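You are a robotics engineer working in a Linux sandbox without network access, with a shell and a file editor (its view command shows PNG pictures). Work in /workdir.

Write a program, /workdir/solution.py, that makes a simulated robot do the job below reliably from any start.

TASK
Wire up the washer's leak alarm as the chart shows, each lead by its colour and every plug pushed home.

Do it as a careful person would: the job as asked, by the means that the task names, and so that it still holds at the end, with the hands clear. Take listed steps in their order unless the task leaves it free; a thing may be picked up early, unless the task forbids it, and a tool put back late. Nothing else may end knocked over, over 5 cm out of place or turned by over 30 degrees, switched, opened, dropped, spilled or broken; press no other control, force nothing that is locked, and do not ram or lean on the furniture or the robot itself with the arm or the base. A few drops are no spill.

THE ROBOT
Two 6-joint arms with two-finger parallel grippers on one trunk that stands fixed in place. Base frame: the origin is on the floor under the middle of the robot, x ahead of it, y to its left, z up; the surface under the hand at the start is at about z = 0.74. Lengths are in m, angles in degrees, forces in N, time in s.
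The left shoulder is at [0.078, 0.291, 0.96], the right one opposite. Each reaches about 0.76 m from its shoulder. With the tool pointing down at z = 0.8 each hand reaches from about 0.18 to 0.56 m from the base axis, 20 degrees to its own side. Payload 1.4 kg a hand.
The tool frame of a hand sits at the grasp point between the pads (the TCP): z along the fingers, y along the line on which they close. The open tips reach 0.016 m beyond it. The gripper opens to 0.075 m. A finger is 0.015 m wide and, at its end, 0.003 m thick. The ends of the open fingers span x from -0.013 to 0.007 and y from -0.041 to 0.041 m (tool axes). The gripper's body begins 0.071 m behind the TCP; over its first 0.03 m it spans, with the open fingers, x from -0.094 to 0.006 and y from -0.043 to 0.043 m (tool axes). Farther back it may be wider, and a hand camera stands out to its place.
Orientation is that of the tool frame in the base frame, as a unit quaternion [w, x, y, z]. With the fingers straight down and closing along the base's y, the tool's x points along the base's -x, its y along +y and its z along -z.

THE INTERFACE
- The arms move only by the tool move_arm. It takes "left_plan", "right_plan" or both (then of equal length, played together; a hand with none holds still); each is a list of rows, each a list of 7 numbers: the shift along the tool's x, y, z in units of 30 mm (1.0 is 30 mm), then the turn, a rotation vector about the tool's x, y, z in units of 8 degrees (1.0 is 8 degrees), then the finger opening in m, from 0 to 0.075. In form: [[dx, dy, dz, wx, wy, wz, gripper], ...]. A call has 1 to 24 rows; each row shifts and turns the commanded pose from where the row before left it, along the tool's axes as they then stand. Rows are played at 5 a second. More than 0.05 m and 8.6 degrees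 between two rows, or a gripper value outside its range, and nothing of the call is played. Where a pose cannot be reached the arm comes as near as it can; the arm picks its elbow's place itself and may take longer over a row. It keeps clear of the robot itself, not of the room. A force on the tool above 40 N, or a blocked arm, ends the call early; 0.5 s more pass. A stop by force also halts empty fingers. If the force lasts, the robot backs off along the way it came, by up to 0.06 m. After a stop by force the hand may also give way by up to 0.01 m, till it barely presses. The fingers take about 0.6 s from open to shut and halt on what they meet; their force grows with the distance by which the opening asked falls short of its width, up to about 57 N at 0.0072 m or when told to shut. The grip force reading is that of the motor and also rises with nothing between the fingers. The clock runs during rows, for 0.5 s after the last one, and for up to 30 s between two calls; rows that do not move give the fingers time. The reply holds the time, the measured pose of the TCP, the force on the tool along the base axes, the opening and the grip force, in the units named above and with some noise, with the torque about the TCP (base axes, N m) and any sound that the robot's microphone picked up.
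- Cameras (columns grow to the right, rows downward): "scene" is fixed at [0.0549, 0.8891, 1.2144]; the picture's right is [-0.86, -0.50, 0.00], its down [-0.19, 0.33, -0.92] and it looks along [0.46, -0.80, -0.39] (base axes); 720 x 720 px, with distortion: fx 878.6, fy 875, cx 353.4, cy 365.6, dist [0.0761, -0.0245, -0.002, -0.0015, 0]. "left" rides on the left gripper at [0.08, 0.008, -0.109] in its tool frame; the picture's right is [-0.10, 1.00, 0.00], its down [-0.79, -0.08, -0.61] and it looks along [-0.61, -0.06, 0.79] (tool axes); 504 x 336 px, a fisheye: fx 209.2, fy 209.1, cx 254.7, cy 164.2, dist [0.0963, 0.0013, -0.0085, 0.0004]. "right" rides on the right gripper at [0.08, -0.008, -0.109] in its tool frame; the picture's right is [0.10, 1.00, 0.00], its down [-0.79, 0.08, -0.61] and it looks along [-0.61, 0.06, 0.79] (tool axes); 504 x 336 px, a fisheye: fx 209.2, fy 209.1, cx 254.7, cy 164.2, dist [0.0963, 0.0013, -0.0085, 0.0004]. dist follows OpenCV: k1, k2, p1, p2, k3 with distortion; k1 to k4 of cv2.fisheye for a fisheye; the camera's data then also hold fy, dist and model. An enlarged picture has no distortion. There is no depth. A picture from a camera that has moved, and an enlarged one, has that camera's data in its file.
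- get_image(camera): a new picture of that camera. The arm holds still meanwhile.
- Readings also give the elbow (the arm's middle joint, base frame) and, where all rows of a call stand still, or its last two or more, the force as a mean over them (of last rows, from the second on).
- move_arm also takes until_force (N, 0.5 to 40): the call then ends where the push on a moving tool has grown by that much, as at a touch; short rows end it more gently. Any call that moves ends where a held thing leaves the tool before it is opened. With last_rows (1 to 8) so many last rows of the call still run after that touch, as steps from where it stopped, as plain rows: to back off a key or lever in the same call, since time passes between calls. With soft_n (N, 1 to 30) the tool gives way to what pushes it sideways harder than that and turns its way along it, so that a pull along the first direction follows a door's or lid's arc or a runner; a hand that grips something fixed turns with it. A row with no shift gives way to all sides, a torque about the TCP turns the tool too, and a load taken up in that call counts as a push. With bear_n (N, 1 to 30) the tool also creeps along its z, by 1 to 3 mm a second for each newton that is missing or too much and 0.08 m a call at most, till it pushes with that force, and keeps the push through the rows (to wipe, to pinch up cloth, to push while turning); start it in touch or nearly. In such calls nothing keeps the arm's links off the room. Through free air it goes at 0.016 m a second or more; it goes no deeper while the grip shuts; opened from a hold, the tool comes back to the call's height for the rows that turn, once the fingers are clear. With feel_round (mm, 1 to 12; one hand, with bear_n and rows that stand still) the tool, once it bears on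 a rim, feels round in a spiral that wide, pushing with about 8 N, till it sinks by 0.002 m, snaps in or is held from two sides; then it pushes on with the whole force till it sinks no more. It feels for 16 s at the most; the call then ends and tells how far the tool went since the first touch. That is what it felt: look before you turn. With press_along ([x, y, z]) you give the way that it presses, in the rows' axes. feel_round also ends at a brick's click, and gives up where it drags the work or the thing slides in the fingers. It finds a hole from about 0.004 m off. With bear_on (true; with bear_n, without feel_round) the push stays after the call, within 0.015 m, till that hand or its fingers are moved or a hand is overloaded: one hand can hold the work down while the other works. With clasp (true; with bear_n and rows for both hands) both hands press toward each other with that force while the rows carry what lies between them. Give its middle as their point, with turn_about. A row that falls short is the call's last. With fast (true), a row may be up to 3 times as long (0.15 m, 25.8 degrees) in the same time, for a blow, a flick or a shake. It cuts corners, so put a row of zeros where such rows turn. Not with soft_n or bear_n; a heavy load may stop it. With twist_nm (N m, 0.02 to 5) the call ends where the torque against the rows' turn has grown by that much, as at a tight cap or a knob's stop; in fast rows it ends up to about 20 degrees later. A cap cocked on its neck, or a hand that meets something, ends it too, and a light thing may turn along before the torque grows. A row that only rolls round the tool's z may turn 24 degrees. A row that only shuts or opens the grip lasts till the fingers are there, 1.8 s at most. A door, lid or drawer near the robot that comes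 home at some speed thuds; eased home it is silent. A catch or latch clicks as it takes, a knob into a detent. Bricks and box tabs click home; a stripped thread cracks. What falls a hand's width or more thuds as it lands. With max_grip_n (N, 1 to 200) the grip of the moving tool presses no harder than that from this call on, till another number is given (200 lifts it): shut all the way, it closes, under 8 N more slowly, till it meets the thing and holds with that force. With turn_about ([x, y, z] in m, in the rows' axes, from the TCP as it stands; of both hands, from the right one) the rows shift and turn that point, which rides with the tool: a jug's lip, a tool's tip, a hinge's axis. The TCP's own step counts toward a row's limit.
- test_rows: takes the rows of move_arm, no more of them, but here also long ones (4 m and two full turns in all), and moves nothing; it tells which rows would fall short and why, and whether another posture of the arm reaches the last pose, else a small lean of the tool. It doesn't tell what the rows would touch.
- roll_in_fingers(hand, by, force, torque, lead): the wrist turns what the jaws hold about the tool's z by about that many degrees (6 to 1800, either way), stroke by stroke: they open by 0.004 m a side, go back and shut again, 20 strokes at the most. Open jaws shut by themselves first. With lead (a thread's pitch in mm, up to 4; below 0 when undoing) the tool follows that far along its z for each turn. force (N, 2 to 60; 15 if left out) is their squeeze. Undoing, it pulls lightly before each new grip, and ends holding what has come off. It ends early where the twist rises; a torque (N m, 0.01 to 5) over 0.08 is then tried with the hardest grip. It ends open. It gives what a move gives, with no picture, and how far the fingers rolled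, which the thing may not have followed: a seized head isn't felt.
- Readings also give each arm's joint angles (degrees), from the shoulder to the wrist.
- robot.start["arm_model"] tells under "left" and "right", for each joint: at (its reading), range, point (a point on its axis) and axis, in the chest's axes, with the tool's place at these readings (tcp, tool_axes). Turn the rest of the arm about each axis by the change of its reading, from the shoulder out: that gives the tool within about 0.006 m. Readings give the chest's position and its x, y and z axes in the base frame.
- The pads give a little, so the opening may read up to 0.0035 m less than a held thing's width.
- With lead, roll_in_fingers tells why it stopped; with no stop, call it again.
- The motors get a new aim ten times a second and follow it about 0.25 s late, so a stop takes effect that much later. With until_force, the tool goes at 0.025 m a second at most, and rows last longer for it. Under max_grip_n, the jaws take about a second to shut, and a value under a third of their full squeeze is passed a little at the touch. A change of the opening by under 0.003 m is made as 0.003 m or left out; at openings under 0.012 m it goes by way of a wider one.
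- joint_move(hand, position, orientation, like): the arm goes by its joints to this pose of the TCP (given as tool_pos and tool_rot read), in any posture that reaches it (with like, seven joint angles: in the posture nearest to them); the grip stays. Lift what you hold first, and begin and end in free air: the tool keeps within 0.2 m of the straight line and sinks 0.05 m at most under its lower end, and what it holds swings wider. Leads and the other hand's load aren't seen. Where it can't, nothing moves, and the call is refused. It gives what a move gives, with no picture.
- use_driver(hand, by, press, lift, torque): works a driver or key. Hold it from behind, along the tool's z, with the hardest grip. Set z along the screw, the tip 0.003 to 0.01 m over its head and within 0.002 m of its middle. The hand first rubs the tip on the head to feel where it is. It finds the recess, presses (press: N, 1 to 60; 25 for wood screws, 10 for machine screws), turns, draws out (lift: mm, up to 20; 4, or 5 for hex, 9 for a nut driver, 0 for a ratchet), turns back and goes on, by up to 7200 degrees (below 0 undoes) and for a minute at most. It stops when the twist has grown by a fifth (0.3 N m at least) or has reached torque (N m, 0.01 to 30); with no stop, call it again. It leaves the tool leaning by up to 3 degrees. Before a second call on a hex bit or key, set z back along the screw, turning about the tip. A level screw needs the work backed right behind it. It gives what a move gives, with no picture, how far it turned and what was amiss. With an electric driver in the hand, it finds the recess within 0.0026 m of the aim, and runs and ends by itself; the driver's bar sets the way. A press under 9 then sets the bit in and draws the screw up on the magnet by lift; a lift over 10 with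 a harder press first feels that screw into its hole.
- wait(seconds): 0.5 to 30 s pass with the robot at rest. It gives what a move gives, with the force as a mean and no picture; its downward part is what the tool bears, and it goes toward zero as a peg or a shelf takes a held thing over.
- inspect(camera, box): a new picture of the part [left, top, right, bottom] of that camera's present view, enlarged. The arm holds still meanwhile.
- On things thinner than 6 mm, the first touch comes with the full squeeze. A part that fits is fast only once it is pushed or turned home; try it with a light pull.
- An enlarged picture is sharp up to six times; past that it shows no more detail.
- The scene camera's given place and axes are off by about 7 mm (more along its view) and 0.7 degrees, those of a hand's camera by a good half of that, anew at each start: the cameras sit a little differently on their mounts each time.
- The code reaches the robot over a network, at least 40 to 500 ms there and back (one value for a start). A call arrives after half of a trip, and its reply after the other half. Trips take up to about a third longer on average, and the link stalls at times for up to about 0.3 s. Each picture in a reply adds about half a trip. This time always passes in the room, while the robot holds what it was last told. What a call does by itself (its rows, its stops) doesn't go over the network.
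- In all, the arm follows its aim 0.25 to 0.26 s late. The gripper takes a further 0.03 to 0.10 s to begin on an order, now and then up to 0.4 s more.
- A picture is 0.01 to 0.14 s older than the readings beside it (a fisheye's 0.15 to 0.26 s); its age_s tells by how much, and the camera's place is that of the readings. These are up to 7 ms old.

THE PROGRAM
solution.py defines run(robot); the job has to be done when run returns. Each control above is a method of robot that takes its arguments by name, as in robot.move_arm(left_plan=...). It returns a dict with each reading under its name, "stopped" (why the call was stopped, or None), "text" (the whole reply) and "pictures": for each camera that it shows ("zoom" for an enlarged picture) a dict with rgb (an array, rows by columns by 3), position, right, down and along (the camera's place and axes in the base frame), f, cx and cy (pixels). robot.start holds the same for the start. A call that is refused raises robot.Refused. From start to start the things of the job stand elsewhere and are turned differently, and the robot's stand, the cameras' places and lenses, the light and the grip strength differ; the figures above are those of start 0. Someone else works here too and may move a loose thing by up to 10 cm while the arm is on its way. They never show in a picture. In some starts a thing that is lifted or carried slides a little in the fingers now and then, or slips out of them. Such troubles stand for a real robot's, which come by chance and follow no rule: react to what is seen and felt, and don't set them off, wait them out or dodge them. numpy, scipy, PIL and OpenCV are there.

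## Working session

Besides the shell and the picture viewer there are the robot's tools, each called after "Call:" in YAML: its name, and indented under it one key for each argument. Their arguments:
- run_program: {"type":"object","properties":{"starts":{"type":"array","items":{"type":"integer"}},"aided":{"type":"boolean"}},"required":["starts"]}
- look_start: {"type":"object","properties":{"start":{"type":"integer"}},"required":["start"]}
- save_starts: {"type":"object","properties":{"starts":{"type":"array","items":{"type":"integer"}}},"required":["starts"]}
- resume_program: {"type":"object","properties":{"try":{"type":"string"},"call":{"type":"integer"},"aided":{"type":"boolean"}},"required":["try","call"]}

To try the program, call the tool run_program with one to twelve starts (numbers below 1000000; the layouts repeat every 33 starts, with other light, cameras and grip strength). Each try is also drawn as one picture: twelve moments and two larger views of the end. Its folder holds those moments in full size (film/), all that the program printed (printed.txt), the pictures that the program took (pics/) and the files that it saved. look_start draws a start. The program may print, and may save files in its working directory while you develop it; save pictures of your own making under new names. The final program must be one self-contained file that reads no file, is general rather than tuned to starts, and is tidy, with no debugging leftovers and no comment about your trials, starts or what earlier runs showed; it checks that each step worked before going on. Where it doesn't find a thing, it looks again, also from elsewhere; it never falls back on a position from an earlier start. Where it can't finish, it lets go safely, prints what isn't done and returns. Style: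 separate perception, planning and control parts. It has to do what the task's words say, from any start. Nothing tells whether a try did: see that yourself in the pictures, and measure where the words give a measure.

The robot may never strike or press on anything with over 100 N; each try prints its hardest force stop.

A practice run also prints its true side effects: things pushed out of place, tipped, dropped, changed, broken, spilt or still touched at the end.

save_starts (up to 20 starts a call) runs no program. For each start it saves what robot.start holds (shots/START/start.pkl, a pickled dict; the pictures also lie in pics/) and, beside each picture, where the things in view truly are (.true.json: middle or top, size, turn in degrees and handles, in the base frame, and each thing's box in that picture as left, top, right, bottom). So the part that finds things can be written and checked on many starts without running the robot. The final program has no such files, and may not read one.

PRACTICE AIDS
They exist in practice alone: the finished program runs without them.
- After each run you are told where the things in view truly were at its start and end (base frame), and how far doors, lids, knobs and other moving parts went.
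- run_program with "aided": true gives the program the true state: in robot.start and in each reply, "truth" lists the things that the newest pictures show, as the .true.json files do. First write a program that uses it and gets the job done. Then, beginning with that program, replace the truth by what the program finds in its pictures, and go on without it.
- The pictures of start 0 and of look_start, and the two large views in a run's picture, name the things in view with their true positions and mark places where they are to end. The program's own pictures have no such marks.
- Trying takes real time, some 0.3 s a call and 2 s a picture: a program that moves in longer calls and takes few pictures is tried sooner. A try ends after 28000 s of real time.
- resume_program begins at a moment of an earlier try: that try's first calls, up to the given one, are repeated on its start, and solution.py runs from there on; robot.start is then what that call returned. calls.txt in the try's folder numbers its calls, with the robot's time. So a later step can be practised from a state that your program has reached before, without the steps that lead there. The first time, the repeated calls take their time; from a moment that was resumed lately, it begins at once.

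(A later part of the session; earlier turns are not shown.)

```bash
cd /workdir; cat src/h_job.py
```

```text
LEAD_PLACES = [(-150, 130), (-150, -130), (-120, 400), (-120, -420), (130, 420), (130, -440), (-150, 0)]
AIM_OFFSETS = np.array([(0, 0), (0, 0), (0, 0), (0, -2), (0, 2), (2, 0), (-2, 0), (0, -4), (0, 4)]) * MM
PUSHES = [(13, 0), (16, 0), (16, -2.5), (16, 2.5), (20, 0), (20, -3), (20, 3), (24, 0)]  # force, pitch in degrees
TOUCH, LIGHT_PULL = 2.5, 4.0
HOME_GAP = 2.3 * MM  # the most that a latched plug seems to stand out
MOST_STEPS = 60


class Job:
    """Does the wiring step by step, each from a fresh look."""

    def __init__(self, robot):
        self.arms = [Arm(robot, side) for side in ("left", "right")]
        self.parked = set()
        self.scene = None
        self.fresh, self.last_seen = [], {}
        self.failures, self.shifts = Counter(), Counter()

    # ---- getting about

    def arm_of(self, hand):
        return next(arm for arm in self.arms if arm.hand is hand)

    @staticmethod
    def parking(arm, tilt=35, height=0.26, inward=0.0):
        side = 1 if arm.side == "left" else -1
        return Pose(tool_axes(-side * inward, np.radians(tilt)), [0.27, side * (0.42 - inward / 3), TABLE_Z + height])

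    def go(self, arm, q, holding=False):
        stops = self.scene.route(arm.hand, arm.q, q, holding)
        if stops is None:
            raise Setback(f"no free way for the {arm.side} arm")
        arm.move(stops, step=0.025 if holding else 0.035, rest=2)

    def park(self, arm):
        if arm not in self.parked:
            self.go(arm, arm.joints(self.parking(arm)))
            self.parked.add(arm)

    def travel(self, arm, q):
        for other in self.arms:
            if other is not arm:
                self.park(other)
        self.parked.discard(arm)
        self.go(arm, q)

    def pictures_of(self, point, half_size, distances, elevations, yaw=0.0, hands=None):
        """Pictures of the surroundings of a point, from one viewpoint after the other."""
        corners = np.array([(x, y, z) for x in (-1, 1) for y in (-1, 1) for z in (-1, 1)]) * half_size
        for hand, q in self.scene.viewpoints(point, distances, elevations, yaw, hands):
            arm = self.arm_of(hand)
            try:
                self.travel(arm, q)
            except Setback:
                continue
            yield arm, arm.look(point + corners @ rot(UP * yaw).T)

    # ---- getting to know the place

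    def learn_fingers(self, arm):
        for tilt, height in ((0, 0.21), (-12, 0.18), (10, 0.15)):
            arm.reach(self.parking(arm, tilt, height), rest=2)
            picture = arm.look(arm.pose(np.array([(6, y, z) for y in (-50, 50) for z in (-25, 30)]) * MM), 10)
            fingers = fit_fingers(picture, arm.hand.fingers, arm.width)
            if fingers is not None:
                arm.hand.fingers = fingers
                break
        arm.reach(self.parking(arm), rest=1)
        self.parked.add(arm)

    def find_board(self):
        hands = [arm.hand for arm in self.arms]

        def assume(siren):
            self.scene = Scene(Calibration(hands, siren - [0.01, SOCKETS["siren"].y * MM, 0]))

        for inward, arm in product((0.0, 0.4, 0.7), self.arms[::-1]):
            if inward:
                self.parked.discard(arm)
                arm.reach(self.parking(arm, inward=inward), rest=2)
            siren = spot_siren(arm.look())
            if siren is None:
                continue
            assume(siren)
            for looker, picture in self.pictures_of(siren, (0.03, 0.13, 0.06), (0.27, 0.33), (35, 45)):
                nearer = spot_siren(picture)
                assume(siren if nearer is None else nearer)
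                if self.sight_board(looker, [picture], search=True):
                    return
        raise Setback("the board was not found")

    def sight_board(self, arm, pictures, search=False):
        """Takes in a sighting of the board's front; returns the board's pose as this hand now finds it."""
        camera, board = pictures[0].pose, self.scene.board
        ahead = camera.R @ unit(np.r_[(np.array(pictures[0].rgb.shape[:2]) / 2 - pictures[0].centre)
                                      / pictures[0].focal, 1])
        pivot = camera.p + ahead * (board.R[:, 0] @ (board.p - camera.p)) / (board.R[:, 0] @ ahead)
        guesses = [(0, 0)] + [(turn, shift) for shift in (0, 0.03, -0.03) for turn in (0, 0.15, -0.15) if search]
        for turn, shift in guesses:
            guess = Pose(rot(UP * turn), pivot + [shift, 0, 0]) @ Pose(p=-pivot) @ board
            fit = locate_face(pictures, camera.inv @ guess, *((30.0, 0.12) if search else (15.0, 0.04)))
            local = fit and self.scene.calibration.update(arm.hand, pictures[0].q, fit)
            if local:
                return arm.hand.camera(pictures[0].q) @ local
        return None

    def calibrate(self):
        """Has both cameras see the board, from as far across as each comfortably gets."""
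        left, right = self.arms
        for arm, places in ((right, (0.0, -0.08, -0.16, -0.22)), (left, (0.15, 0.1, 0.05)), (left, (0.0, 0.05, 0.1))):
            points = [self.scene.board([0, y, 0.01]) for y in places]
            pictures = (picture for point in points for _, picture in self.pictures_of(
                point, (0.0, 0.11, 0.05), (0.25, 0.3), (45, 35), yaw_of(point - arm.chain.shoulder) / 2, [arm.hand]))
            if not any(self.sight_board(arm, [picture], search=True) for picture in pictures):
                raise Setback(f"the {arm.side} camera did not find the board")

    def study_chart(self):
        for y in (0.0, -0.12, 0.12):
            middle = self.scene.board([0.24, y, 0.11])
            for arm, picture in self.pictures_of(middle, (0.05, 0.36, 0.14), (0.5, 0.44), (32, 26, 22)):
                chart = locate_chart(picture, self.scene.board)
                if chart is not None:
                    picture = arm.look(chart(chart_points((-220, 220), (0, 280)).reshape(-1, 3)))
                    self.scene.chart = locate_chart(picture, self.scene.board) or chart
                    self.scene.wiring = read_chart(picture, self.scene.chart) or {}
                    if self.scene.wiring:
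                        return
        raise Setback("the chart could not be read")

    # ---- finding leads

    def survey(self, point, turn=0.0):
        """Looks at the table round a point and notes the plugs that lie there."""
        point = np.r_[point[:2], TABLE_Z]
        for _, picture in self.pictures_of(point, (0.14, 0.19, 0), (0.37, 0.31), (74, 66, 58, 50, 42, 35), turn):
            view = TopView(picture, point, 0.23, self.scene.solids())
            self.scene.views = [view] + self.scene.views[:11]
            self.scene.overlaps |= view.overlaps()
            self.fresh += [plug for colour in self.scene.wiring for plug in view.plugs(colour)]
            for colour in self.scene.wiring:
                if self.plugs(colour):
                    self.last_seen[colour] = np.mean([plug.middle for plug in self.plugs(colour)], 0)
            return

    def plugs(self, colour):
        return distinct([plug for plug in self.fresh if plug.colour == colour])[:len(self.scene.sockets(colour))]

    def search(self, colour):
        """Looks, from ever more places, until the loose plugs of this colour are seen or their place can be told."""
        near = self.last_seen.get(colour, self.scene.seat(self.scene.wiring[colour][1]).p)
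        places = sorted((self.scene.board([x * MM, y * MM, 0]) for x, y in LEAD_PLACES),
                        key=lambda place: np.linalg.norm(place - near))
        turns = np.roll([0.0, 0.5, -0.5], self.failures[colour] // 2)
        first = [(near - [0.03, 0, 0], turns[0])] if colour in self.last_seen else []
        looks = first + [(place, turn) for turn in turns for place in places]
        for count, (place, turn) in enumerate(looks):
            plugs = [plug for plug in self.plugs(colour) if plug.score > (1.15 if count < 4 else 0)]
            if len(plugs) == len(self.scene.sockets(colour)) or (plugs and count >= 2):
                break
            if count == 4 and (ends := self.cable_ends(colour)):
                return ends
            self.survey(place, turn)
        return self.plugs(colour)

    def cable_ends(self, colour):
        """Follows the cable of a half plugged lead to where its loose plug should be."""
        for socket in self.scene.sockets(colour, True):
            seat = self.scene.seat(socket)
            self.survey(seat([-0.13, 0, 0]))
            end = self.scene.views[0].far_end(colour, seat)
            if end is not None:
                return [end]
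        return []

    # ---- taking and moving leads

    def take(self, colour, grasp):
        """Shuts the fingers on a handle, steering by close looks. Returns the arm and the grasp as it was made."""
        arm = self.arm_of(grasp.hand)
        self.fresh = []
        self.scene.snags.append(grasp.handle.point)
        self.travel(arm, arm.joints(grasp_pose(grasp).shifted(HOVER * UP)))
        for count in range(4):
            grasp = self.refined(arm, colour, grasp)
            above = grasp_pose(grasp).shifted(0.02 * UP)
            if count and abs(above.inv(arm.pose.p)[1]) < 2.5 * MM:
                break
            arm.reach(above, step=0.012, rest=1)
            arm.settle(above, np.array([1.5, 1.5, 3]) * MM, tries=2)
        self.touch_down(arm, grasp_pose(grasp))
        self.pinch(arm, grasp.handle)
        return arm, grasp

    def refined(self, arm, colour, grasp):
        handle = grasp.handle
        picture = arm.look(handle.point + patch((-45, 40), (45,)) @ rot(UP * grasp.yaw).T)
        view = TopView(picture, handle.point, 0.08, self.scene.solids())
        if handle.behind:
            found = view.cable_near(colour, handle.point, handle.yaw)
        else:
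            found = self.close_look(view, colour, handle)
        if found is None:
            raise Setback(f"the {colour} lead is not where it was seen")
        point, yaw = found
        grasp = grasp._replace(handle=handle._replace(point=point, yaw=yaw), yaw=grasp.yaw + wrap(yaw - handle.yaw))
        if self.scene.clearance([grasp_pose(grasp)]) < 2 * MM:
            raise Setback(f"no room for the fingers at the {colour} lead")
        return grasp

    @staticmethod
    def close_look(view, colour, handle):
        near = [plug for plug in view.plugs(colour)
                if np.linalg.norm(plug.middle - handle.point) < 0.035 and abs(wrap(plug.yaw - handle.yaw)) < 0.7]
        if not near:
            return None
        plug = max(near, key=lambda each: each.score - 10 * np.linalg.norm(each.middle - handle.point))
        guess = Pose(rot(UP * plug.yaw), plug.middle + BODY_LENGTH / 2 * MM * heading(plug.yaw))
        pose = measure_plug(view.picture, colour, guess)
        return pose([-BODY_LENGTH / 2 * MM, 0, 0]), yaw_of(pose.R[:, 0])

    @staticmethod
    def touch_down(arm, pose):
        """Lowers the fingers through this pose until their tips stand on the table."""
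        for depth in np.array([2, 6, 10, 14]) * MM:
            before = arm.pose.p[2]
            arm.reach(pose.shifted(-depth * UP), step=0.007, rest=1, free=False)
            lag = arm.pose.p[2] - pose.p[2] + depth
            if lag > 6 * MM or (lag > 2.5 * MM and before - arm.pose.p[2] < 2 * MM):
                break
        if arm.pose.p[2] > pose.p[2] + 8 * MM:
            raise Setback("the fingers came down on something")

    def pinch(self, arm, handle):
        """Shuts the fingers; if they slide over a cable, once more from lower down."""
        arm.grip(0.0)
        least, most = CABLE_WIDTHS if handle.behind else PLUG_WIDTHS
        if handle.behind and arm.width < least:
            lower = arm.pose.shifted(-5 * MM * UP)
            arm.grip(OPEN)
            arm.reach(lower, lower.shifted(-5 * MM * UP), step=0.005, rest=1, free=False)
            arm.grip(0.0)
        if not least < arm.width < most:
            raise Setback("the fingers did not get a clean hold")

    @staticmethod
    def has_room(arm, pose):
        q = arm.hand.solve(pose, arm.q, 0.03)
        return q is not None and arm.hand.trunk_gap(q) > 4 * MM

    def lift(self, arm, backward, pull):
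        """Draws the lead back from under what may lie on it, then raises it."""
        drawn = arm.pose.shifted(pull * backward + 6 * MM * UP)
        if self.scene.clearance([drawn]) < 3 * MM or not self.has_room(arm, drawn):
            drawn = arm.pose.shifted(6 * MM * UP)
        with suppress(Stopped):
            arm.reach(arm.pose.shifted(4 * MM * UP), free=False)
        arm.reach(drawn, drawn.shifted((HOVER - 4 * MM) * UP), step=0.012, rest=2)

    def let_go(self, arm):
        arm.grip(OPEN)
        for away in (HOVER * UP - 0.01 * heading(yaw_of(arm.pose.R[:, 1]) - np.pi / 2), HOVER * UP, [-0.03, 0, 0.03]):
            if self.has_room(arm, arm.pose.shifted(away)):
                arm.reach(arm.pose.shifted(away), step=0.015, free=False)
                return

    def put_down(self, arm):
        """Lays what the fingers still hold on the table, clear of the board."""
        pose, back = arm.pose, -self.scene.board.R[:, 0]
        drop = pose(FINGER_TIP)[2] - TABLE_Z - 0.002
        for distance in np.arange(0, 0.2, 0.02) if arm.width > 0.0005 and drop > 0.012 else ():
            over = pose.shifted(distance * back)
            if self.scene.clearance([over, over.shifted(-drop * UP)], FULL_HAND) > 0.04:
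                arm.reach(over, over.shifted(-drop * UP), step=0.015, free=False)
                break

    def withdraw(self):
        """After a setback: frees both hands and gets them off the table."""
        for arm in self.arms:
            if not arm.opening:
                with suppress(Setback):
                    self.put_down(arm)
            if not arm.opening or arm.pose.p[2] < TABLE_Z + 0.055:
                with suppress(Setback):
                    self.let_go(arm)

    def shift(self, colour, grasp, final, place):
        """Moves a plug, by its body or by its cable, to a better place."""
        arm, _ = self.take(colour, grasp)
        self.scene.missed_places.append(place)
        goal, backward = grasp_pose(final).shifted(3 * MM * UP), -heading(grasp.handle.yaw)
        way = (goal.p - arm.pose.p) @ backward
        self.lift(arm, backward, np.clip(way, 0.0, 0.06))
        self.go(arm, arm.joints(goal.shifted(HOVER * UP)), holding=not grasp.handle.behind)
        arm.reach(goal, step=0.015, free=False)
        self.let_go(arm)
        self.last_seen[colour] = (place + grasp.handle.point + grasp.handle.behind * heading(grasp.handle.yaw)) / 2

    # ---- plugging in

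    @staticmethod
    def look_at_held(arm, hold):
        picture = arm.look((arm.pose @ hold.pose)(patch((-32, 36), (10,))))
        if not PLUG_WIDTHS[0] < arm.width < PLUG_WIDTHS[1]:
            raise Setback(f"the {hold.colour} plug is no longer properly held")
        hold.update(picture)
        return picture

    def sight_seat(self, arm, hold, socket):
        """Looks at the held plug and the board together. Returns the seat as the hand now finds it."""
        seat = self.scene.seat(socket)
        close = self.look_at_held(arm, hold)
        board = self.sight_board(arm, [arm.look(seat(SOCKET_SURROUNDINGS)), close])
        if board is None:
            raise Setback(f"the {socket} socket could not be seen")
        return self.scene.seat(socket, board)

    def feel_face(self, arm, hold, socket, seat):
        """Touches the pin lightly to the housing beside the socket, to learn how far it stands out of the fingers."""
        beside = (6 * MM * np.sign(arm.chain.shoulder[1]), 0)
        arm.reach(aiming(seat, hold, 9 * MM, beside), step=0.005)
        steps = [(aiming(seat, hold, standoff * MM, beside), 0) for standoff in (6, 3, 0, -2)]
        steps += [(aiming(seat, hold, -4 * MM, beside), TOUCH * share) for share in (0.3, 0.7, 1, 1)]
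        with suppress(Stopped):
            arm.press(steps, hold.tip, seat.R[:, 0])
        seat = self.sight_seat(arm, hold, socket)
        hold.draw_back(arm.hand.fingers.inv.p, (seat.inv @ arm.pose)(hold.tip)[0], arm.pose.R.T @ seat.R[:, 0])
        arm.reach(arm.pose.shifted(-5 * MM * seat.R[:, 0]), step=0.005, free=False)
        if setback_of(hold) < 2 * MM:
            raise Setback(f"the {hold.colour} plug sits too deep in the fingers")
        return seat

    def enter(self, arm, hold, socket):
        """Brings the pin into the socket, steering by sight. Returns the seat."""
        seat = self.scene.seat(socket)
        self.go(arm, arm.joints(aiming(seat, hold, 0.04, (0, 0.025))), holding=True)
        arm.reach(aiming(seat, hold, 0.026), aiming(seat, hold, 0.018), step=0.012, rest=2)
        seat = self.feel_face(arm, hold, socket, self.sight_seat(arm, hold, socket))
        for offset in AIM_OFFSETS:
            for _ in range(3):
                arm.reach(aiming(seat, hold, 4 * MM, offset), step=0.005, rest=1)
                arm.settle(aiming(seat, hold, 4 * MM, offset), np.array([1.5, 0.5, 0.5]) * MM, tries=3)
                seat = self.sight_seat(arm, hold, socket)
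                if np.hypot(*(seat.inv @ arm.pose)(hold.tip)[1:] - offset) < 1.3 * MM:
                    break
            steps = [(aiming(seat, hold, standoff * MM, offset), 0) for standoff in (2, 0, -2, -4)]
            self.wiggle(arm, hold, aiming(seat, hold, -5 * MM, offset), seat, 6.0, steps)
            seat = self.sight_seat(arm, hold, socket)
            if self.entered(arm, hold, seat):
                return seat
            arm.reach(arm.pose.shifted(-9 * MM * seat.R[:, 0]), step=0.005, free=False)
        raise Setback(f"the {hold.colour} plug did not go into the {socket} socket")

    @staticmethod
    def entered(arm, hold, seat):
        depth, *aside = (seat.inv @ arm.pose)(hold.tip)
        return depth > 1.8 * MM + max(np.hypot(*aside) - 1.5 * MM, 0)

    @staticmethod
    def wiggle(arm, hold, pose, seat, force, approach=()):
        """One push along the socket from a pose of the fingers, with a small circling so that the pin cannot jam."""
        pivot = hold.pose([0.002, 0, 0])

        def leaning(turn):
            axes = rot(seat.R @ turn) @ pose.R
            return Pose(axes, pose(pivot) - axes @ pivot)

        lean = np.radians(1.5 if force < 18 else 1.1)
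        steps = [(pose, force * share / 3) for share in (1, 2, 3)]
        steps += [(leaning(lean * np.array([0, np.sin(phase), np.cos(phase)])), force)
                  for phase in np.arange(10) * 2 * np.pi / 5]
        steps += [(pose, force * share / 3) for share in (2, 1, 0, 0)]
        with suppress(Stopped):
            arm.press([*approach, *steps], pivot, seat.R[:, 0])

    def press_home(self, arm, hold, socket, seat):
        """Pushes ever harder until the plug is heard to snap in, or else holds against a light pull."""
        for force, pitch in PUSHES:
            if arm.snapped:
                return True
            if not self.entered(arm, hold, seat):
                raise Missed(f"the {hold.colour} plug came out of the {socket} socket")
            gap = np.clip(-(seat.inv @ arm.pose @ hold.pose).p[0] - 4 * MM, 0, 6 * MM)
            pose = seat @ Pose(rot([0, np.radians(pitch), 0]), [-gap, 0, 0]) @ hold.pose.inv
            self.wiggle(arm, hold, pose, seat, force)
            if not arm.snapped:
                seat = self.sight_seat(arm, hold, socket)
        if not arm.snapped:
            self.wiggle(arm, hold, seat @ hold.pose.inv, seat, -LIGHT_PULL)
            seat = self.sight_seat(arm, hold, socket)
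        return arm.snapped or (seat.inv @ arm.pose @ hold.pose).p[0] > -1.5 * MM

    def take_plug(self, colour, grasp):
        """Takes a plug by the rear half of its body. Returns the arm and the hold."""
        arm, grasp = self.take(colour, grasp)
        pose, middle = grasp_pose(grasp), grasp.handle.point
        for attempt in range(4):
            if attempt:
                arm.grip(OPEN)
                arm.reach(arm.pose.shifted(6 * MM * UP), pose.shifted(6 * MM * UP), step=0.007, free=False)
                self.touch_down(arm, pose)
                self.pinch(arm, grasp.handle)
            hold = Hold(colour, lying_hold(arm.pose, middle))
            if hold.entangled(self.look_at_held(arm, hold)):
                raise Setback(f"another lead is caught above the {colour} plug")
            middle = (arm.pose @ hold.pose)([-BODY_LENGTH / 2 * MM, 0, 0])
            if 6.5 * MM < setback_of(hold) < 16 * MM:
                return arm, hold
            pose = pose.shifted(np.clip(0.8 * (setback_of(hold) - GRIP_SETBACK), -6 * MM, 6 * MM) * heading(grasp.yaw))
        raise Setback(f"the {colour} plug does not sit well in the fingers")

    def connect(self, colour, grasp, socket):
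        arm, hold = self.take_plug(colour, grasp)
        self.lift(arm, -heading(grasp.yaw), 0.015)
        self.finish_push(arm, hold, socket, self.enter(arm, hold, socket))

    def finish_push(self, arm, hold, socket, seat):
        self.scene.plugged[socket] = False
        try:
            home = self.press_home(arm, hold, socket, seat)
        except Missed:
            del self.scene.plugged[socket]
            raise
        except Setback:
            home = False
        self.let_go(arm)
        self.check(socket, home)

    def check(self, socket, was_home):
        """Looks whether a plug is in this socket and still home, and notes that. Returns how far it stands out."""
        seat, gaps = self.scene.seat(socket), []
        colour = next(colour for colour, sockets in self.scene.wiring.items() if socket in sockets)
        for turn in (0.0, 0.4, -0.4, 0.2, -0.2):
            for arm, picture in self.pictures_of(seat([-0.01, 0, 0.005]), (0.035, 0.08, 0.02), (0.24,),
                                                 (60, 54, 48, 42), yaw_of(seat.R[:, 0]) + turn):
                board = self.sight_board(arm, [picture])
                if board is not None:
                    camera = arm.hand.camera(picture.q)
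                    gaps.append(measure_gap(picture, colour, camera.inv @ self.scene.seat(socket, board)))
                break
            if len(gaps) == 3 or min(gaps, default=np.inf) < (HOME_GAP if was_home else np.inf):
                break
        if not gaps:
            raise Setback(f"the {socket} socket could not be seen")
        self.scene.plugged[socket] = was_home and min(gaps) < HOME_GAP
        if min(gaps) == np.inf:
            del self.scene.plugged[socket]
        return min(gaps)

    def push_again(self, colour, socket):
        """Takes hold of a plug that is in its socket but not known to be home, and pushes it."""
        gap = self.check(socket, False)
        if socket not in self.scene.plugged:
            return
        seat = self.scene.seat(socket)
        arm = min(self.arms, key=lambda each: abs(each.chain.shoulder[1] - seat.p[1]))

        def grasp_at(seat):
            yaw = yaw_of(seat.R[:, 0])
            return Grasp(arm.hand, Handle(seat([-gap - BODY_LENGTH / 2 * MM, 0, -0.002]), yaw, 0.0), yaw, GRIP_TILTS[0])

        self.travel(arm, arm.joints(grasp_pose(grasp_at(seat)).shifted(0.035 * UP)))
        for _ in range(3):
            seat = self.scene.seat(socket, self.sight_board(arm, [arm.look(seat(SOCKET_SURROUNDINGS))]))
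            above = grasp_pose(grasp_at(seat)).shifted(0.022 * UP)
            if np.linalg.norm(above.p - arm.pose.p) < 2.5 * MM:
                break
            arm.reach(above, step=0.012, rest=1)
            arm.settle(above, np.array([1.5, 1.5, 2]) * MM, tries=2)
        arm.reach(grasp_pose(grasp_at(seat)), step=0.007, rest=1, free=False)
        arm.settle(grasp_pose(grasp_at(seat)), np.array([3, 3, 1.5]) * MM, tries=2)
        self.pinch(arm, grasp_at(seat).handle)
        try:
            seat = self.scene.seat(socket, self.sight_board(arm, [arm.look(seat(SOCKET_SURROUNDINGS))]))
        except Setback:
            self.let_go(arm)
            raise
        plug = arm.pose.inv @ seat
        x, _, z = plug([-gap - BODY_LENGTH / 2 * MM, 0, 0])
        hold = Hold(colour, held_pose(x, z, np.arctan2(plug.R[2, 0], -plug.R[0, 0])))
        self.finish_push(arm, hold, socket, seat)

    # ---- the whole job

    def next_colour(self):
        """A lead that is begun; else one that lies near and on top, and will not hang over other loose plugs."""
        scene = self.scene

        def cost(colour):
            seen, span = self.last_seen.get(colour), scene.span(colour)
            far = seen is None or abs(scene.board.inv(seen)[1] + 0.04) > 0.33
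            total = 0.5 * far + np.ptp(span) + 0.4 * self.failures[colour] - 2 * len(scene.sockets(colour, True))
            total += min(sum(scene.trouble(plug, body_of(plug)) for plug in self.plugs(colour)), 0.25)
            for other in scene.wiring:
                if other != colour and scene.sockets(other):
                    total += 0.5 * ((other, colour) in scene.overlaps)
                    for plug in self.plugs(other):
                        covered = np.abs(span - scene.board.inv(plug.middle)[1]).min() < 0.025
                        total += 0.1 * covered + 0.2 * scene.pens(colour, other, plug.middle)
            return total

        return min((colour for colour in scene.wiring if scene.sockets(colour)), key=cost, default=None)

    def step(self, colour):
        """Plugs in one end of this lead, or else brings it to where it can be taken."""
        plugs = self.search(colour)
        if not plugs:
            raise Setback(f"no loose {colour} plug was found")
        plan = self.scene.plan_connection(plugs, 0.06 + 0.05 * self.shifts[colour])
        if plan is None:
            shift = (self.scene.plan_shift([best_traced(plug, self.fresh) for plug in plugs])
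                     or self.scene.plan_shift(self.cable_ends(colour)))
            if shift is not None:
                self.shifts[colour] += 1
                return self.shift(colour, *shift)
            plan = self.scene.plan_connection(plugs, 1.0)
        if plan is None:
            self.fresh = []
            raise Setback(f"the {colour} lead cannot be taken")
        self.shifts[colour] = 0
        grasp, socket = plan
        for other in plugs:
            if np.linalg.norm(other.middle - grasp.handle.point) > 0.02:
                self.last_seen[colour] = 0.75 * other.middle + 0.25 * self.scene.seat(socket)([-0.15, 0, 0])
        self.connect(colour, grasp, socket)
        self.scene.snags, self.scene.missed_places = [], []

    def learn_hands(self):
        for arm in self.arms:
            self.learn_fingers(arm)
            arm.opening = OPEN

    def look_round(self):
        for x, y in LEAD_PLACES[:2]:
            self.survey(self.scene.board([x * MM, y * MM, 0]))

    def prepare(self):
        for stage in (self.learn_hands, self.find_board, self.calibrate, self.study_chart, self.look_round):
            for tries_left in (2, 1, 0):
                try:
                    stage()
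                    break
                except Setback as setback:
                    if not tries_left:
                        raise
                    print(f"Trying again: {setback}")

    def undone(self):
        """The colour and socket of each plug that is not known to be home."""
        return [(colour, socket) for colour, sockets in self.scene.wiring.items() for socket in sockets
                if not self.scene.plugged.get(socket)]

    def work(self):
        unchecked = []
        for _ in range(MOST_STEPS):
            loose = [(colour, socket) for colour, socket in self.undone() if socket in self.scene.plugged]
            colour = loose[0][0] if loose else self.next_colour()
            for arm in self.arms:
                arm.sounds.clear()
            try:
                while unchecked:
                    socket = unchecked.pop()
                    self.check(socket, self.scene.plugged[socket])
                    colour = None
                if not self.undone():
                    return
                if colour is not None:
                    self.push_again(*loose[0]) if loose else self.step(colour)
            except Setback as setback:
                print(f"Trying again: {setback}")
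                self.failures[colour] += 1
                self.withdraw()
            if not self.undone() or any("pop" in arm.sounds for arm in self.arms):
                unchecked = [socket for socket in SOCKETS if socket in self.scene.plugged]

    def finish(self):
        """Gets both hands clear and tells how far the job has got."""
        if self.scene is not None:
            self.withdraw()
            for arm in self.arms:
                with suppress(Setback):
                    self.park(arm)
        if self.scene is None or not self.scene.wiring:
            print("Not done: no lead is plugged in.")
        elif self.undone():
            print("Not done: " + ", ".join(f"the {colour} plug at {socket}" for colour, socket in self.undone()))
        else:
            print("All leads are plugged in as the chart shows.")


def run(robot):
    job = Job(robot)
    try:
        job.prepare()
        job.work()
    except Setback as setback:
        print(f"Stopped: {setback}")
    job.finish()
```

```bash
cd /workdir; cat src/d_table.py; cat dev/t32.py; cat dev/replay.py; cat dev/hook.py
```

```text
# ======================================================================================
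# Perception: the leads on the table
# ======================================================================================

# A score of 0 marks a plug that is not seen itself, but is expected at the end of its cable.
Sighting = namedtuple("Sighting", "colour middle yaw score view")

# Round the middle of a lying plug: where its colour should show (weight above 0) and where not.
PLUG_PATTERN = [(1.0, patch(range(-10, 11, 4), (1, 4.5))), (-0.7, patch(range(-10, 11, 4), (10, 12))),
                (-0.45, patch((23, 26), (1, 4))), (0.45, patch(range(-32, -19, 3), (0.7,))),
                (-0.5, patch((-30, -26, -22), (7, 9)))]


def disc(radius):
    return cv2.getStructuringElement(cv2.MORPH_ELLIPSE, (2 * radius + 1,) * 2)


def count_pieces(mask):
    return int((cv2.connectedComponentsWithStats(mask)[2][1:, cv2.CC_STAT_AREA] > 8).sum())


def hidden_parts(picture, solids):
    """A mask of what the hand itself and these solids cover in the picture."""
    mask = np.zeros(picture.rgb.shape[:2], np.uint8)
    half = picture.opening / MM / 2
    shapes = [picture.fingers((FINGER_CORNERS + [0, half, 0]) * [1, s, 1] * MM) for s in (1, -1)]
    shapes.append(Solid(picture.fingers, HAND_PARTS[0]).lattice(0.05))
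    shapes += [picture.pose.inv(solid.lattice(0.03)) for solid in solids]
    for points in shapes:
        points = points[points[:, 2] > 0.01]
        if len(points) > 2:
            cv2.fillConvexPoly(mask, cv2.convexHull(picture.pixels(points).round().astype(np.int32)), 1)
    return cv2.dilate(mask, np.ones((7, 7), np.uint8))


class TopView:
    """A picture of the table round a point, straightened to a view from above at one pixel per mm."""

    def __init__(self, picture, centre, half, solids):
        self.picture, self.origin = picture, centre[:2] - half
        steps = np.arange(0, 2 * half, MM)
        grid = np.stack(np.broadcast_arrays(self.origin[0] + steps[None], self.origin[1] + steps[:, None],
                                            TABLE_Z + 6 * MM), -1)
        uv = picture.pixels(picture.pose.inv(grid))
        self.shown = (picture.inside(uv, 1) & (sample(hidden_parts(picture, solids), uv) == 0)).astype(np.float32)
        self.rgb = sample(picture.balanced, uv)
        other = (self.shown * (table_likeness(self.rgb) < 0.5)).astype(np.uint8)
        bulky = cv2.dilate(cv2.erode(other, disc(19), borderValue=0), disc(27))
        self.shown *= 1 - bulky
        self.maps = {colour: likeness(self.rgb, colour) * self.shown for colour in COLOURS}
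        coloured = np.max([self.maps[colour] for colour in COLOURS if colour != "black"], 0)
        self.maps["black"] *= 1 - cv2.dilate(coloured, disc(2))  # the blurred rim of a coloured lead looks grey
        self.bare = table_likeness(self.rgb) * self.shown

    def at(self, image, points):
        uv = (points[..., :2] - self.origin) / MM
        inside = ((uv >= 0) & (uv <= len(image) - 1)).all(-1)
        return sample(image, uv.reshape(-1, uv.shape[-2], 2)).reshape(inside.shape) * inside

    def plugs(self, colour):
        """The plugs of this colour that lie in view."""
        own = self.maps[colour]
        blobs, found = cv2.GaussianBlur(own, (0, 0), 4.5), []
        yaws = np.radians(np.arange(0, 360, 4.0))
        turns = np.array([rot(UP * yaw) for yaw in yaws])
        shifts = patch(range(-9, 10, 2), np.arange(-3, 3.1, 1.5), False)
        for _ in range(12):
            _, peak, _, place = cv2.minMaxLoc(blobs)
            if peak < 0.55:
                break
            cv2.circle(blobs, place, 13, 0.0, -1)
            spot = np.r_[self.origin + np.array(place) * MM, TABLE_Z + BODY_RADIUS * MM]
            scores = sum(weight * self.at(own, spot + (shifts[:, None] + points) @ turns.transpose(0, 2, 1)[:, None])
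                         .mean(-1) for weight, points in PLUG_PATTERN)
            scores = cv2.blur(np.r_[scores[-1:], scores, scores[:1]], (1, 3))[1:-1]
            turn, shift = np.unravel_index(scores.argmax(), scores.shape)
            middle = spot + turns[turn] @ shifts[shift]
            around = middle + patch(range(-24, 25, 6), (11, 16, 21)) @ turns[turn].T
            sides = self.at(self.bare, around).reshape(-1, 2).mean(0)
            if scores.max() > 0.8 and (sides.min() > 0.25 if colour == "black" else sides.mean() > 0.3):
                found.append(Sighting(colour, middle, yaws[turn], float(scores.max()), self))
        return distinct(found)

    def cable_near(self, colour, point, yaw):
        """The point and direction of the cable that runs closest to an expected one; None if there is none."""
        ridge = cv2.GaussianBlur(self.maps[colour], (0, 0), 1.2)
        offsets, turns = np.meshgrid(np.arange(-25, 25.1, 0.5) * MM, np.radians(np.arange(-36, 37, 3.0)))
        middles = point + offsets[..., None] * heading(yaw + np.pi / 2)
        lines = middles[:, :, None] + heading(yaw + turns)[:, :, None] * np.arange(-12, 13, 3)[:, None] * MM
        scores = self.at(ridge, lines).mean(-1) - 10 * np.abs(offsets) - 0.2 * np.abs(turns)
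        best = np.unravel_index(scores.argmax(), scores.shape)
        return (middles[best], yaw + turns[best]) if scores.max() > 0.25 else None

    def clutter(self, colour, point, yaw, radius, raised):
        """How much (0 to 1) of the fingers' room round a plug or cable is taken; raised leads may hang in the air."""
        along = np.arange(-2 * radius, 8.5, 2)
        beside, over = patch(along, np.arange(radius + 3.5, 17.1, 1.5)), patch(along, (radius / 4, radius * 3 / 4))
        frame, eye = Pose(rot(UP * yaw), point), self.picture.pose.p

        def share(room, height, colours):
            room = frame(room - [0.4 * height, 0, 0])
            room = room + (room - eye) * height / (eye[2] - point[2] - height)
            apart = np.abs(frame.inv(room)[:, 1]) > (BODY_RADIUS + 6 if height else radius + 4.5) * MM
            return sum((self.at(self.maps[each], room) * (apart | (each != colour))).mean() for each in colours)

        taken = [share(room, height, raised if height else COLOURS) * (1 - 10 * height)
                 for room in (beside, over) for height in np.array([0, 10, 20, 30]) * MM]
        return float(max(taken) + 0.1 * (1 - self.at(self.shown, frame(beside)).mean()))

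    def overlaps(self):
        """Pairs of colours whose first lead crosses over the second, so that it alone is seen unbroken there."""
        masks = {colour: (self.maps[colour] > 0.5).astype(np.uint8) for colour in COLOURS}
        found = set()
        for pair in combinations(COLOURS, 2):
            touching = np.bitwise_and(*(cv2.dilate(masks[colour], disc(3)) for colour in pair))
            count, places = cv2.connectedComponents(cv2.dilate(touching, disc(6)))
            for place in range(1, count):
                pieces = [count_pieces(masks[colour] * (places == place)) for colour in pair]
                if min(pieces) == 1 < max(pieces):
                    found.add(pair if pieces[0] == 1 else pair[::-1])
        return found

    def trace(self, colour, point, yaw, length):
        """Follows a cable from a point in the direction yaw, also across short gaps; returns points 5 mm apart."""
        ridge, points, blind = cv2.GaussianBlur(self.maps[colour], (0, 0), 1.6), [point], 0
        bends = np.linspace(-0.5, 0.5, 21)
        while len(points) * 5 * MM < length and blind < 5:
            rays = heading(yaw + bends)[:, None] * np.array([4, 7, 10, 13, 16])[:, None] * MM
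            scores = self.at(ridge, points[-1] + rays) @ [0.3, 0.25, 0.2, 0.15, 0.1] - 0.3 * bends**2
            blind = blind + 1 if scores.max() < 0.2 else 0
            yaw += bends[scores.argmax()]
            points.append(points[-1] + 5 * MM * heading(yaw))
        return np.array(points[:len(points) - blind])

    def far_end(self, colour, seat):
        """Where the cable of a plug in this seat is last seen; its other plug should be there. Or None."""
        eye, hanging = self.picture.pose.p, seat([-0.065, 0, -0.004])
        start = eye + (hanging - eye) * (eye[2] - TABLE_Z - BODY_RADIUS * MM) / (eye[2] - hanging[2])
        start = self.cable_near(colour, start, yaw_of(-seat.R[:, 0]))
        cable = self.trace(colour, *start, CABLE_LENGTH - 0.01) if start else []
        if len(cable) < 40:
            return None
        yaw = yaw_of(cable[-1] - cable[-4])
        return Sighting(colour, cable[-1] + 0.02 * heading(yaw), yaw, 0.0, self)


def cable_of(plug):
    """Points along a sighted plug's cable, as far as its view shows it."""
    return plug.view.trace(plug.colour, plug.middle - 0.02 * heading(plug.yaw), plug.yaw + np.pi, 0.23)


def best_traced(plug, sightings):
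    """Of the sightings of this plug, one that also shows much of its cable."""
    same = [each for each in sightings if each.colour == plug.colour
            and np.linalg.norm(each.middle - plug.middle) < 0.025 and abs(wrap(each.yaw - plug.yaw)) < 0.5]
    return max([plug] + same, key=lambda each: min(len(cable_of(each)), 30) + 10 * each.score)


def distinct(sightings):
    """Of sightings of the same plug, the best."""
    kept = []
    for sighting in sorted(sightings, key=lambda s: -s.score):
        if all(s.colour != sighting.colour or
               Solid(Pose(rot(UP * s.yaw), s.middle), [(-30, -8, -9), (20, 8, 9)]).distance(sighting.middle) > 0
               for s in kept):
            kept.append(sighting)
    return kept


def measure_plug(picture, colour, guess):
    """The pose (base frame) of a plug that lies about level; its size tells its height if all of it is seen."""
    for height_doubt, least in ((2.5 * MM, 0.8), (0.8 * MM, 0.45)):
        def prior(plug):
            plug = picture.pose @ plug
            return [(plug([-BODY_LENGTH / 2 * MM, 0, 0])[2] - guess.p[2]) / height_doubt, plug.R[2, 0] / 0.07]

        fit = fit_plug(picture, colour, picture.pose.inv @ guess, prior)
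        if fit.seen > least:
            return picture.pose @ fit.pose
    return guess


def measure_gap(picture, colour, seat):
    """How far a plug stands out of its socket (seat: its pose at home, in the camera); endless if there is none."""
    def prior(plug):
        plug = seat.inv @ plug
        return np.r_[plug([4 * MM, 0, 0])[1:] / (0.4 * MM), plug.R[1:, 0] / 0.04]

    fits = [fit_plug(picture, colour, seat @ Pose(p=[-gap, 0, 0]), prior, reaches=(2.5, 1.0, 0.6))
            for gap in np.arange(0, PIN_LENGTH[colour], 4.0) * MM]
    best = max(fits, key=lambda fit: fit.seen + fit.rear)
    body = sample(picture.balanced, picture.pixels(best.pose(patch(range(-24, -11, 3), (1, 4))))[None])
    if likeness(body, colour).mean() < 0.5 or best.seen < 0.25:
        return np.inf
    return float(-(seat.inv @ best.pose).p[0])


import sys; sys.argv[0]='x'
exec(open('/workdir/dev/replay.py').read())
k=0
for c,t,J,colour in situations('043_start23'):
    if not t.startswith('PRINT'): continue
    k+=1
    if k>7: break
    S=J.scene; plugs=[best_traced(p,J.fresh) for p in J.plugs(colour)]; t0=time.time()
    ok=[[g for h in handles_of(p) for g,e in S.grasps_of(h) if S.can_grasp(g)] for p in plugs]
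    t1=time.time(); sh=S.plan_shift(plugs)
    print(c,[len(cable_of(p)) for p in plugs],[len(o) for o in ok],f'{t1-t0:.1f}s {time.time()-t1:.1f}s',sh and g_(sh[0])+' > '+g_(sh[1])+str(sh[2][:2].round(2)),[g_(g) for o in ok for g in o][::5][:5])
# offline replay of planning at logged steps.  usage: replay.py RUN...
exec(open('/workdir/dev/lib.py').read())
G=globals()
def load_state(path):
    class U(pickle.Unpickler):
        def persistent_load(s,i): return G[i[1:]] if i[0]=='C' else None
    return U(open(path,'rb')).load()
def situations(run):
    R=Run(run); views=[(R.meta[n][1],a) for n,a,_ in R.calls('__init__') if a[3]>.1]
    acts=[(int(m[1]),m[2]) for l in open(R.dir+'/log.txt') if (m:=re.match(r'\[(\d+) p\d+\]\s+((?:connect|shift) =====.*|PRINT.*cannot be taken)',l))]
    steps=sorted(int(re.search(r'state(\d+)',f)[1]) for f in glob.glob(R.dir+'/state*step.pkl'))
    for c,t in acts:
        s=max(k for k in steps if k<=c); J,(colour,)=load_state(f'{R.dir}/state{s}step.pkl')
        J.scene.__dict__.setdefault('missed_places',[])
        first=s if s!=steps[0] else 0
        J.scene.views=[TopView(*a[1:]) for k,a in views if first<=k<=c][::-1]
        J.fresh=[p for v in J.scene.views for col in COLOURS for p in v.plugs(col)]; J.scene.__dict__.setdefault('overlaps',set())
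        yield c,t,J,colour
def g_(g): return f'{g.hand.side[0]} {g.handle.point[:2].round(2)} y{np.degrees(wrap(g.yaw)):.0f} t{np.degrees(g.tilt):.0f} b{g.handle.behind:.2f}'
if __name__=='__main__' and sys.argv[0].endswith('replay.py'):
  for run in sys.argv[1:]:
    for c,t,J,colour in situations(run.replace('_','_start')):
        if t.startswith('conn'): continue
        plugs=J.plugs(colour); S=J.scene
        plan=S.plan_connection(plugs,.06)
        if plan: new=f'CON {g_(plan[0])} {plan[1]} x{S.crossing([p for p in plugs if p.middle is plan[0].handle.point][0],plugs,plan[1]):.1f}'
        else:
            sh=S.plan_shift([best_traced(p,J.fresh) for p in plugs]); new='NONE' if sh is None else f'SHIFT {g_(sh[0])} > {sh[2][:2].round(2)}'
        print(run,c,t[:5],colour[:3],' '.join(f'{S.trouble(p._replace(),body_of(p)):.2f}' for p in plugs),new)


# ---------------------------------------------------------------- dev hook
import pickle, traceback, builtins
np.set_printoptions(precision=4, suppress=True, linewidth=170)
def ypr(R): return Rotation.from_matrix(R).as_euler('ZYX',degrees=True).round(1)
_LAST=[None]; _PUSH=[]; _LOG=[]; _N=[0]; _F=open('log.txt','w'); _CALL=[0,0.]; _SUM=[]
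def log(*a): _F.write(f'[{_CALL[0]} p{_N[0]}] '+' '.join(str(x) for x in a)+'\n'); _F.flush()
def print(*a): log('PRINT',*a); _SUM.append(' '.join(str(x) for x in a).replace('Trying again: the ','')[:45])
def mm(v): return (np.asarray(v)/MM).round(1)
def _pack(o):
    if isinstance(o,Pose): return ('pose',o.R,o.p)
    if isinstance(o,Picture): return ('pic',o.serial)
    if isinstance(o,tuple) and hasattr(o,'_fields'): return {k:_pack(v) for k,v in zip(o._fields,o) if k not in('view','hand')}
    if isinstance(o,(list,tuple)): return [_pack(v) for v in o]
    if isinstance(o,Solid): return ('solid',o.pose.R,o.pose.p,np.array([o.low,o.high])/MM)
    if isinstance(o,(Hand,Arm)): return o.side
    if isinstance(o,(TopView,Job,Scene)) or callable(o): return None
    return o
def _wrap(owner,name,show=None,store=True,before=None):
    f=owner[name] if isinstance(owner,dict) else getattr(owner,name)
    static=not isinstance(owner,dict) and isinstance(owner.__dict__[name],staticmethod)
    def g(*a,**k):
        if before: log(name,before(*a,**k))
        r=f(*a,**k)
        if store: _LOG.append((name,_CALL[0],_pack(a),_pack(r)))
        if show:
            t=show(r,*a,**k)
            if t is not None: log(' ',name,t)
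        return r
    if isinstance(owner,dict): owner[name]=g
    else: setattr(owner,name,staticmethod(g) if static else g)
_look=Arm.look
def _l(self,*a,**k):
    P=_look(self,*a,**k); _N[0]+=1; P.serial=_N[0]
    _LOG.append(('look',_CALL[0],P.serial,self.side,self.gain,{k:_pack(v) for k,v in P.__dict__.items() if k not in('rgb','balanced')})); return P
Arm.look=_l
G=globals()
_wrap(G,'fit_fingers',lambda r,p,t,o:None if r is None and log('NO FINGERS') else mm(r.p-t.p) if r else None)
_wrap(G,'locate_face',lambda r,*a:'NONE' if r is None else f'{len(r.marks)} marks {[m[-6:] for m in r.marks if m in SOCKETS]} e {r.error:.2f}')
_wrap(G,'fit_held',lambda r,p,c,t,g:f'{mm(r.pose.p)} {ypr(r.pose.R)[1]} from {mm(g.p)} {ypr(g.R)[1]} q {r.front:.2f} {r.rear:.2f} {r.seen:.2f} dtip {mm((g.inv@r.pose)([.014,0,0])-[.014,0,0])}')
_wrap(G,'measure_plug',lambda r,p,c,g,*a:f'{r.p} {ypr(r.R)} d {mm(r.p-g.p)}')
_wrap(G,'measure_gap',lambda r,*a:'NONE' if r is None else mm(r))
_wrap(TopView,'__init__')
_wrap(Job,'survey',lambda r,j,p,*a:f"{p[:2].round(2)} "+'; '.join(f'{s.colour[:3]} {s.middle[0]:.3f},{s.middle[1]:.3f} {np.degrees(wrap(s.yaw)):.0f} s{s.score:.2f} c{j.scene.trouble(s,body_of(s)):.2f}' for s in j.fresh if s.view is j.scene.views[0] and j.scene.sockets(s.colour)),False)
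def _g(g): return f'{g.hand.side} {g.handle.point[:2].round(3)} yaw {np.degrees(wrap(g.yaw)):.0f} tilt {np.degrees(g.tilt):.0f} behind {g.handle.behind:.3f}'
_wrap(Job,'connect',None,False,lambda j,c,g,s:f'===== {c} -> {s} '+_g(g))
_wrap(Job,'shift',None,False,lambda j,c,g,f,p:(_SUM.append('shift '+c),f'===== {c} '+_g(g)+' TO '+_g(f)[5:-20]+f' plug {p[:2].round(2)}')[1])
_wrap(Job,'push_again',None,False,lambda j,c,s:(_SUM.append('again '+s),f'===== {c} {s}')[1])
_wrap(Arm,'grip',lambda r,a,o:f'w {mm(a.width)} z {mm(a.pose.p[2]-TABLE_Z)} F {_LAST[0][a.side+"_wrist_force"]}' if o==0 else None,False)
_wrap(Arm,'settle',lambda r,a,p,t,**k:f'{mm(a.pose.p-p.p)} {np.degrees(a.pose.minus(p)[:3]).round(1)}',False)
_wrap(Job,'wiggle',lambda r,a,h,p,s,f,*x:_PUSH.append(f'{f:.0f}'+'!,'*a.snapped) or f'F {f} {a.sounds} encgap {mm(-(s.inv@a.pose@h.pose).p[0])} w {mm(a.width)}',False)
_wrap(Hold,'draw_back',lambda r,h,e,b,d:f'{mm(b)} setback {mm(setback_of(h))}',False)
_wrap(TopView,'far_end',lambda r,v,c,s:r and f'{r.middle} {np.degrees(r.yaw):.0f}' or 'NONE',False)
_td=Job.touch_down
def _td2(arm,pose):
    r=arm.reach; z=[]
    def r2(p,**k): r(p,**k); z.append(f'{mm(p.p[2]-pose.p[2]):.0f}:{mm(arm.pose.p[2]-pose.p[2])}/{_LAST[0][arm.side+"_wrist_force"][2]}')
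    arm.reach=r2
    try: _td(arm,pose)
    finally: del arm.reach; log('  touch',*z,'fwd',mm((arm.pose.p-pose.p)@np.cross(pose.R[:,1],UP)))
Job.touch_down=staticmethod(_td2)
_wrap(Job,'sight_seat',lambda r,j,a,h,s:f'front {mm((r.inv@a.pose@h.pose).p)} tip {mm((r.inv@a.pose@h.pose)([PIN_LENGTH[h.colour]*MM,0,0])[1:])} yp {ypr((r.inv@a.pose@h.pose).R)[:2]}',False)
class _P(pickle.Pickler):
    def persistent_id(s,o):
        if isinstance(o,type) and G.get(o.__name__) is o and o.__module__==Job.__module__: return 'C'+o.__name__
        if isinstance(o,_Robot): return 'R'
        if isinstance(o,TopView): return 'N'
def snapshot(tag,*a):
    with open(f'state{_CALL[0]}{tag}.pkl','wb') as f: _P(f).dump((JOB,a))
def restore(path,robot):
    global JOB
    class U(pickle.Unpickler):
        def persistent_load(s,i): return G[i[1:]] if i[0]=='C' else robot if i=='R' else None
    JOB,a=U(open(path,'rb')).load(); JOB.scene.views=[]; JOB.fresh=[]; return JOB,a
def _snap(name):
    f=getattr(Job,name)
    def g(s,*a): snapshot(name,*a); return f(s,*a)
    setattr(Job,name,g)
for _n in('press_home','step','enter'): _snap(_n)
class _Robot:
    def __init__(s,r): s.r=r; s.start=r.start; s.Refused=r.Refused
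    def __getattr__(s,n):
        f=getattr(s.r,n)
        def g(**k):
            o=f(**k); _CALL[0]+=1; _LAST[0]=o; _CALL[1]=o.get('clock',0)
            if n=='inspect' and o.get('truth') and _TRUTH[0]:
                T=o['truth']; T=T['things'] if isinstance(T,dict) else T
                T=[t for t in T if t['name']==_TRUTH[0]+' plug']
                if T: t=max(T,key=lambda t:t['centre'][2]-abs(t['centre'][1]-_TRUTH[1])); log('   TRUE',t['centre'],'yaw',t['yaw']+90,'tilt',t['tilt'],t['foot_top_z'])
                _TRUTH[0]=None
            if n!='inspect':
                x=[l for l in o['text'].split('\n') if not l.startswith(('left','right','chest','clock','heard','stop')) or l.startswith(('left hand','right hand'))]
                if x or o['stopped']: log('  ROBOT',n,(o['stopped'] or '')[:90],x)
            return o
        return g
_TRUTH=[None,0]
_lah=Job.look_at_held
def _l2(arm,h):
    _TRUTH[:]=h.colour,arm.pose.p[1]; g=h.pose; r=_lah(arm,h); P=arm.pose@h.pose
    log('   hold',mm(h.pose.p),ypr(h.pose.R)[1],'moved',mm((g.inv@h.pose).p),'setback',mm((P([-.0135,0,0])-arm.pose(FINGER_TIP))@P.R[:,0]),ypr(P.R)[:2]); return r
Job.look_at_held=staticmethod(_l2)
_run=run
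MOST_STEPS=34
_wrap(G,'read_chart',lambda r,p,c:f'{c.p} {r is not None}',False)
def run(robot):
    global JOB
    init=Job.__init__
    def i2(s,r):
        global JOB
        JOB=s; init(s,r)
    Job.__init__=i2
    try: _run(_Robot(robot))
    except BaseException: builtins.print(traceback.format_exc()[-900:]); log(traceback.format_exc())
    st={k:v for k,v in robot.start.items() if k!='pictures'}
    pickle.dump((st,_LOG,None if JOB.scene is None else JOB.scene.calibration.state),open('log.pkl','wb'))
    builtins.print('pushes',' '.join(p for p in _PUSH if '!' in p),'home',sum(JOB.scene.plugged.values()) if JOB.scene else None,'|',' | '.join(_SUM)[:400])
```

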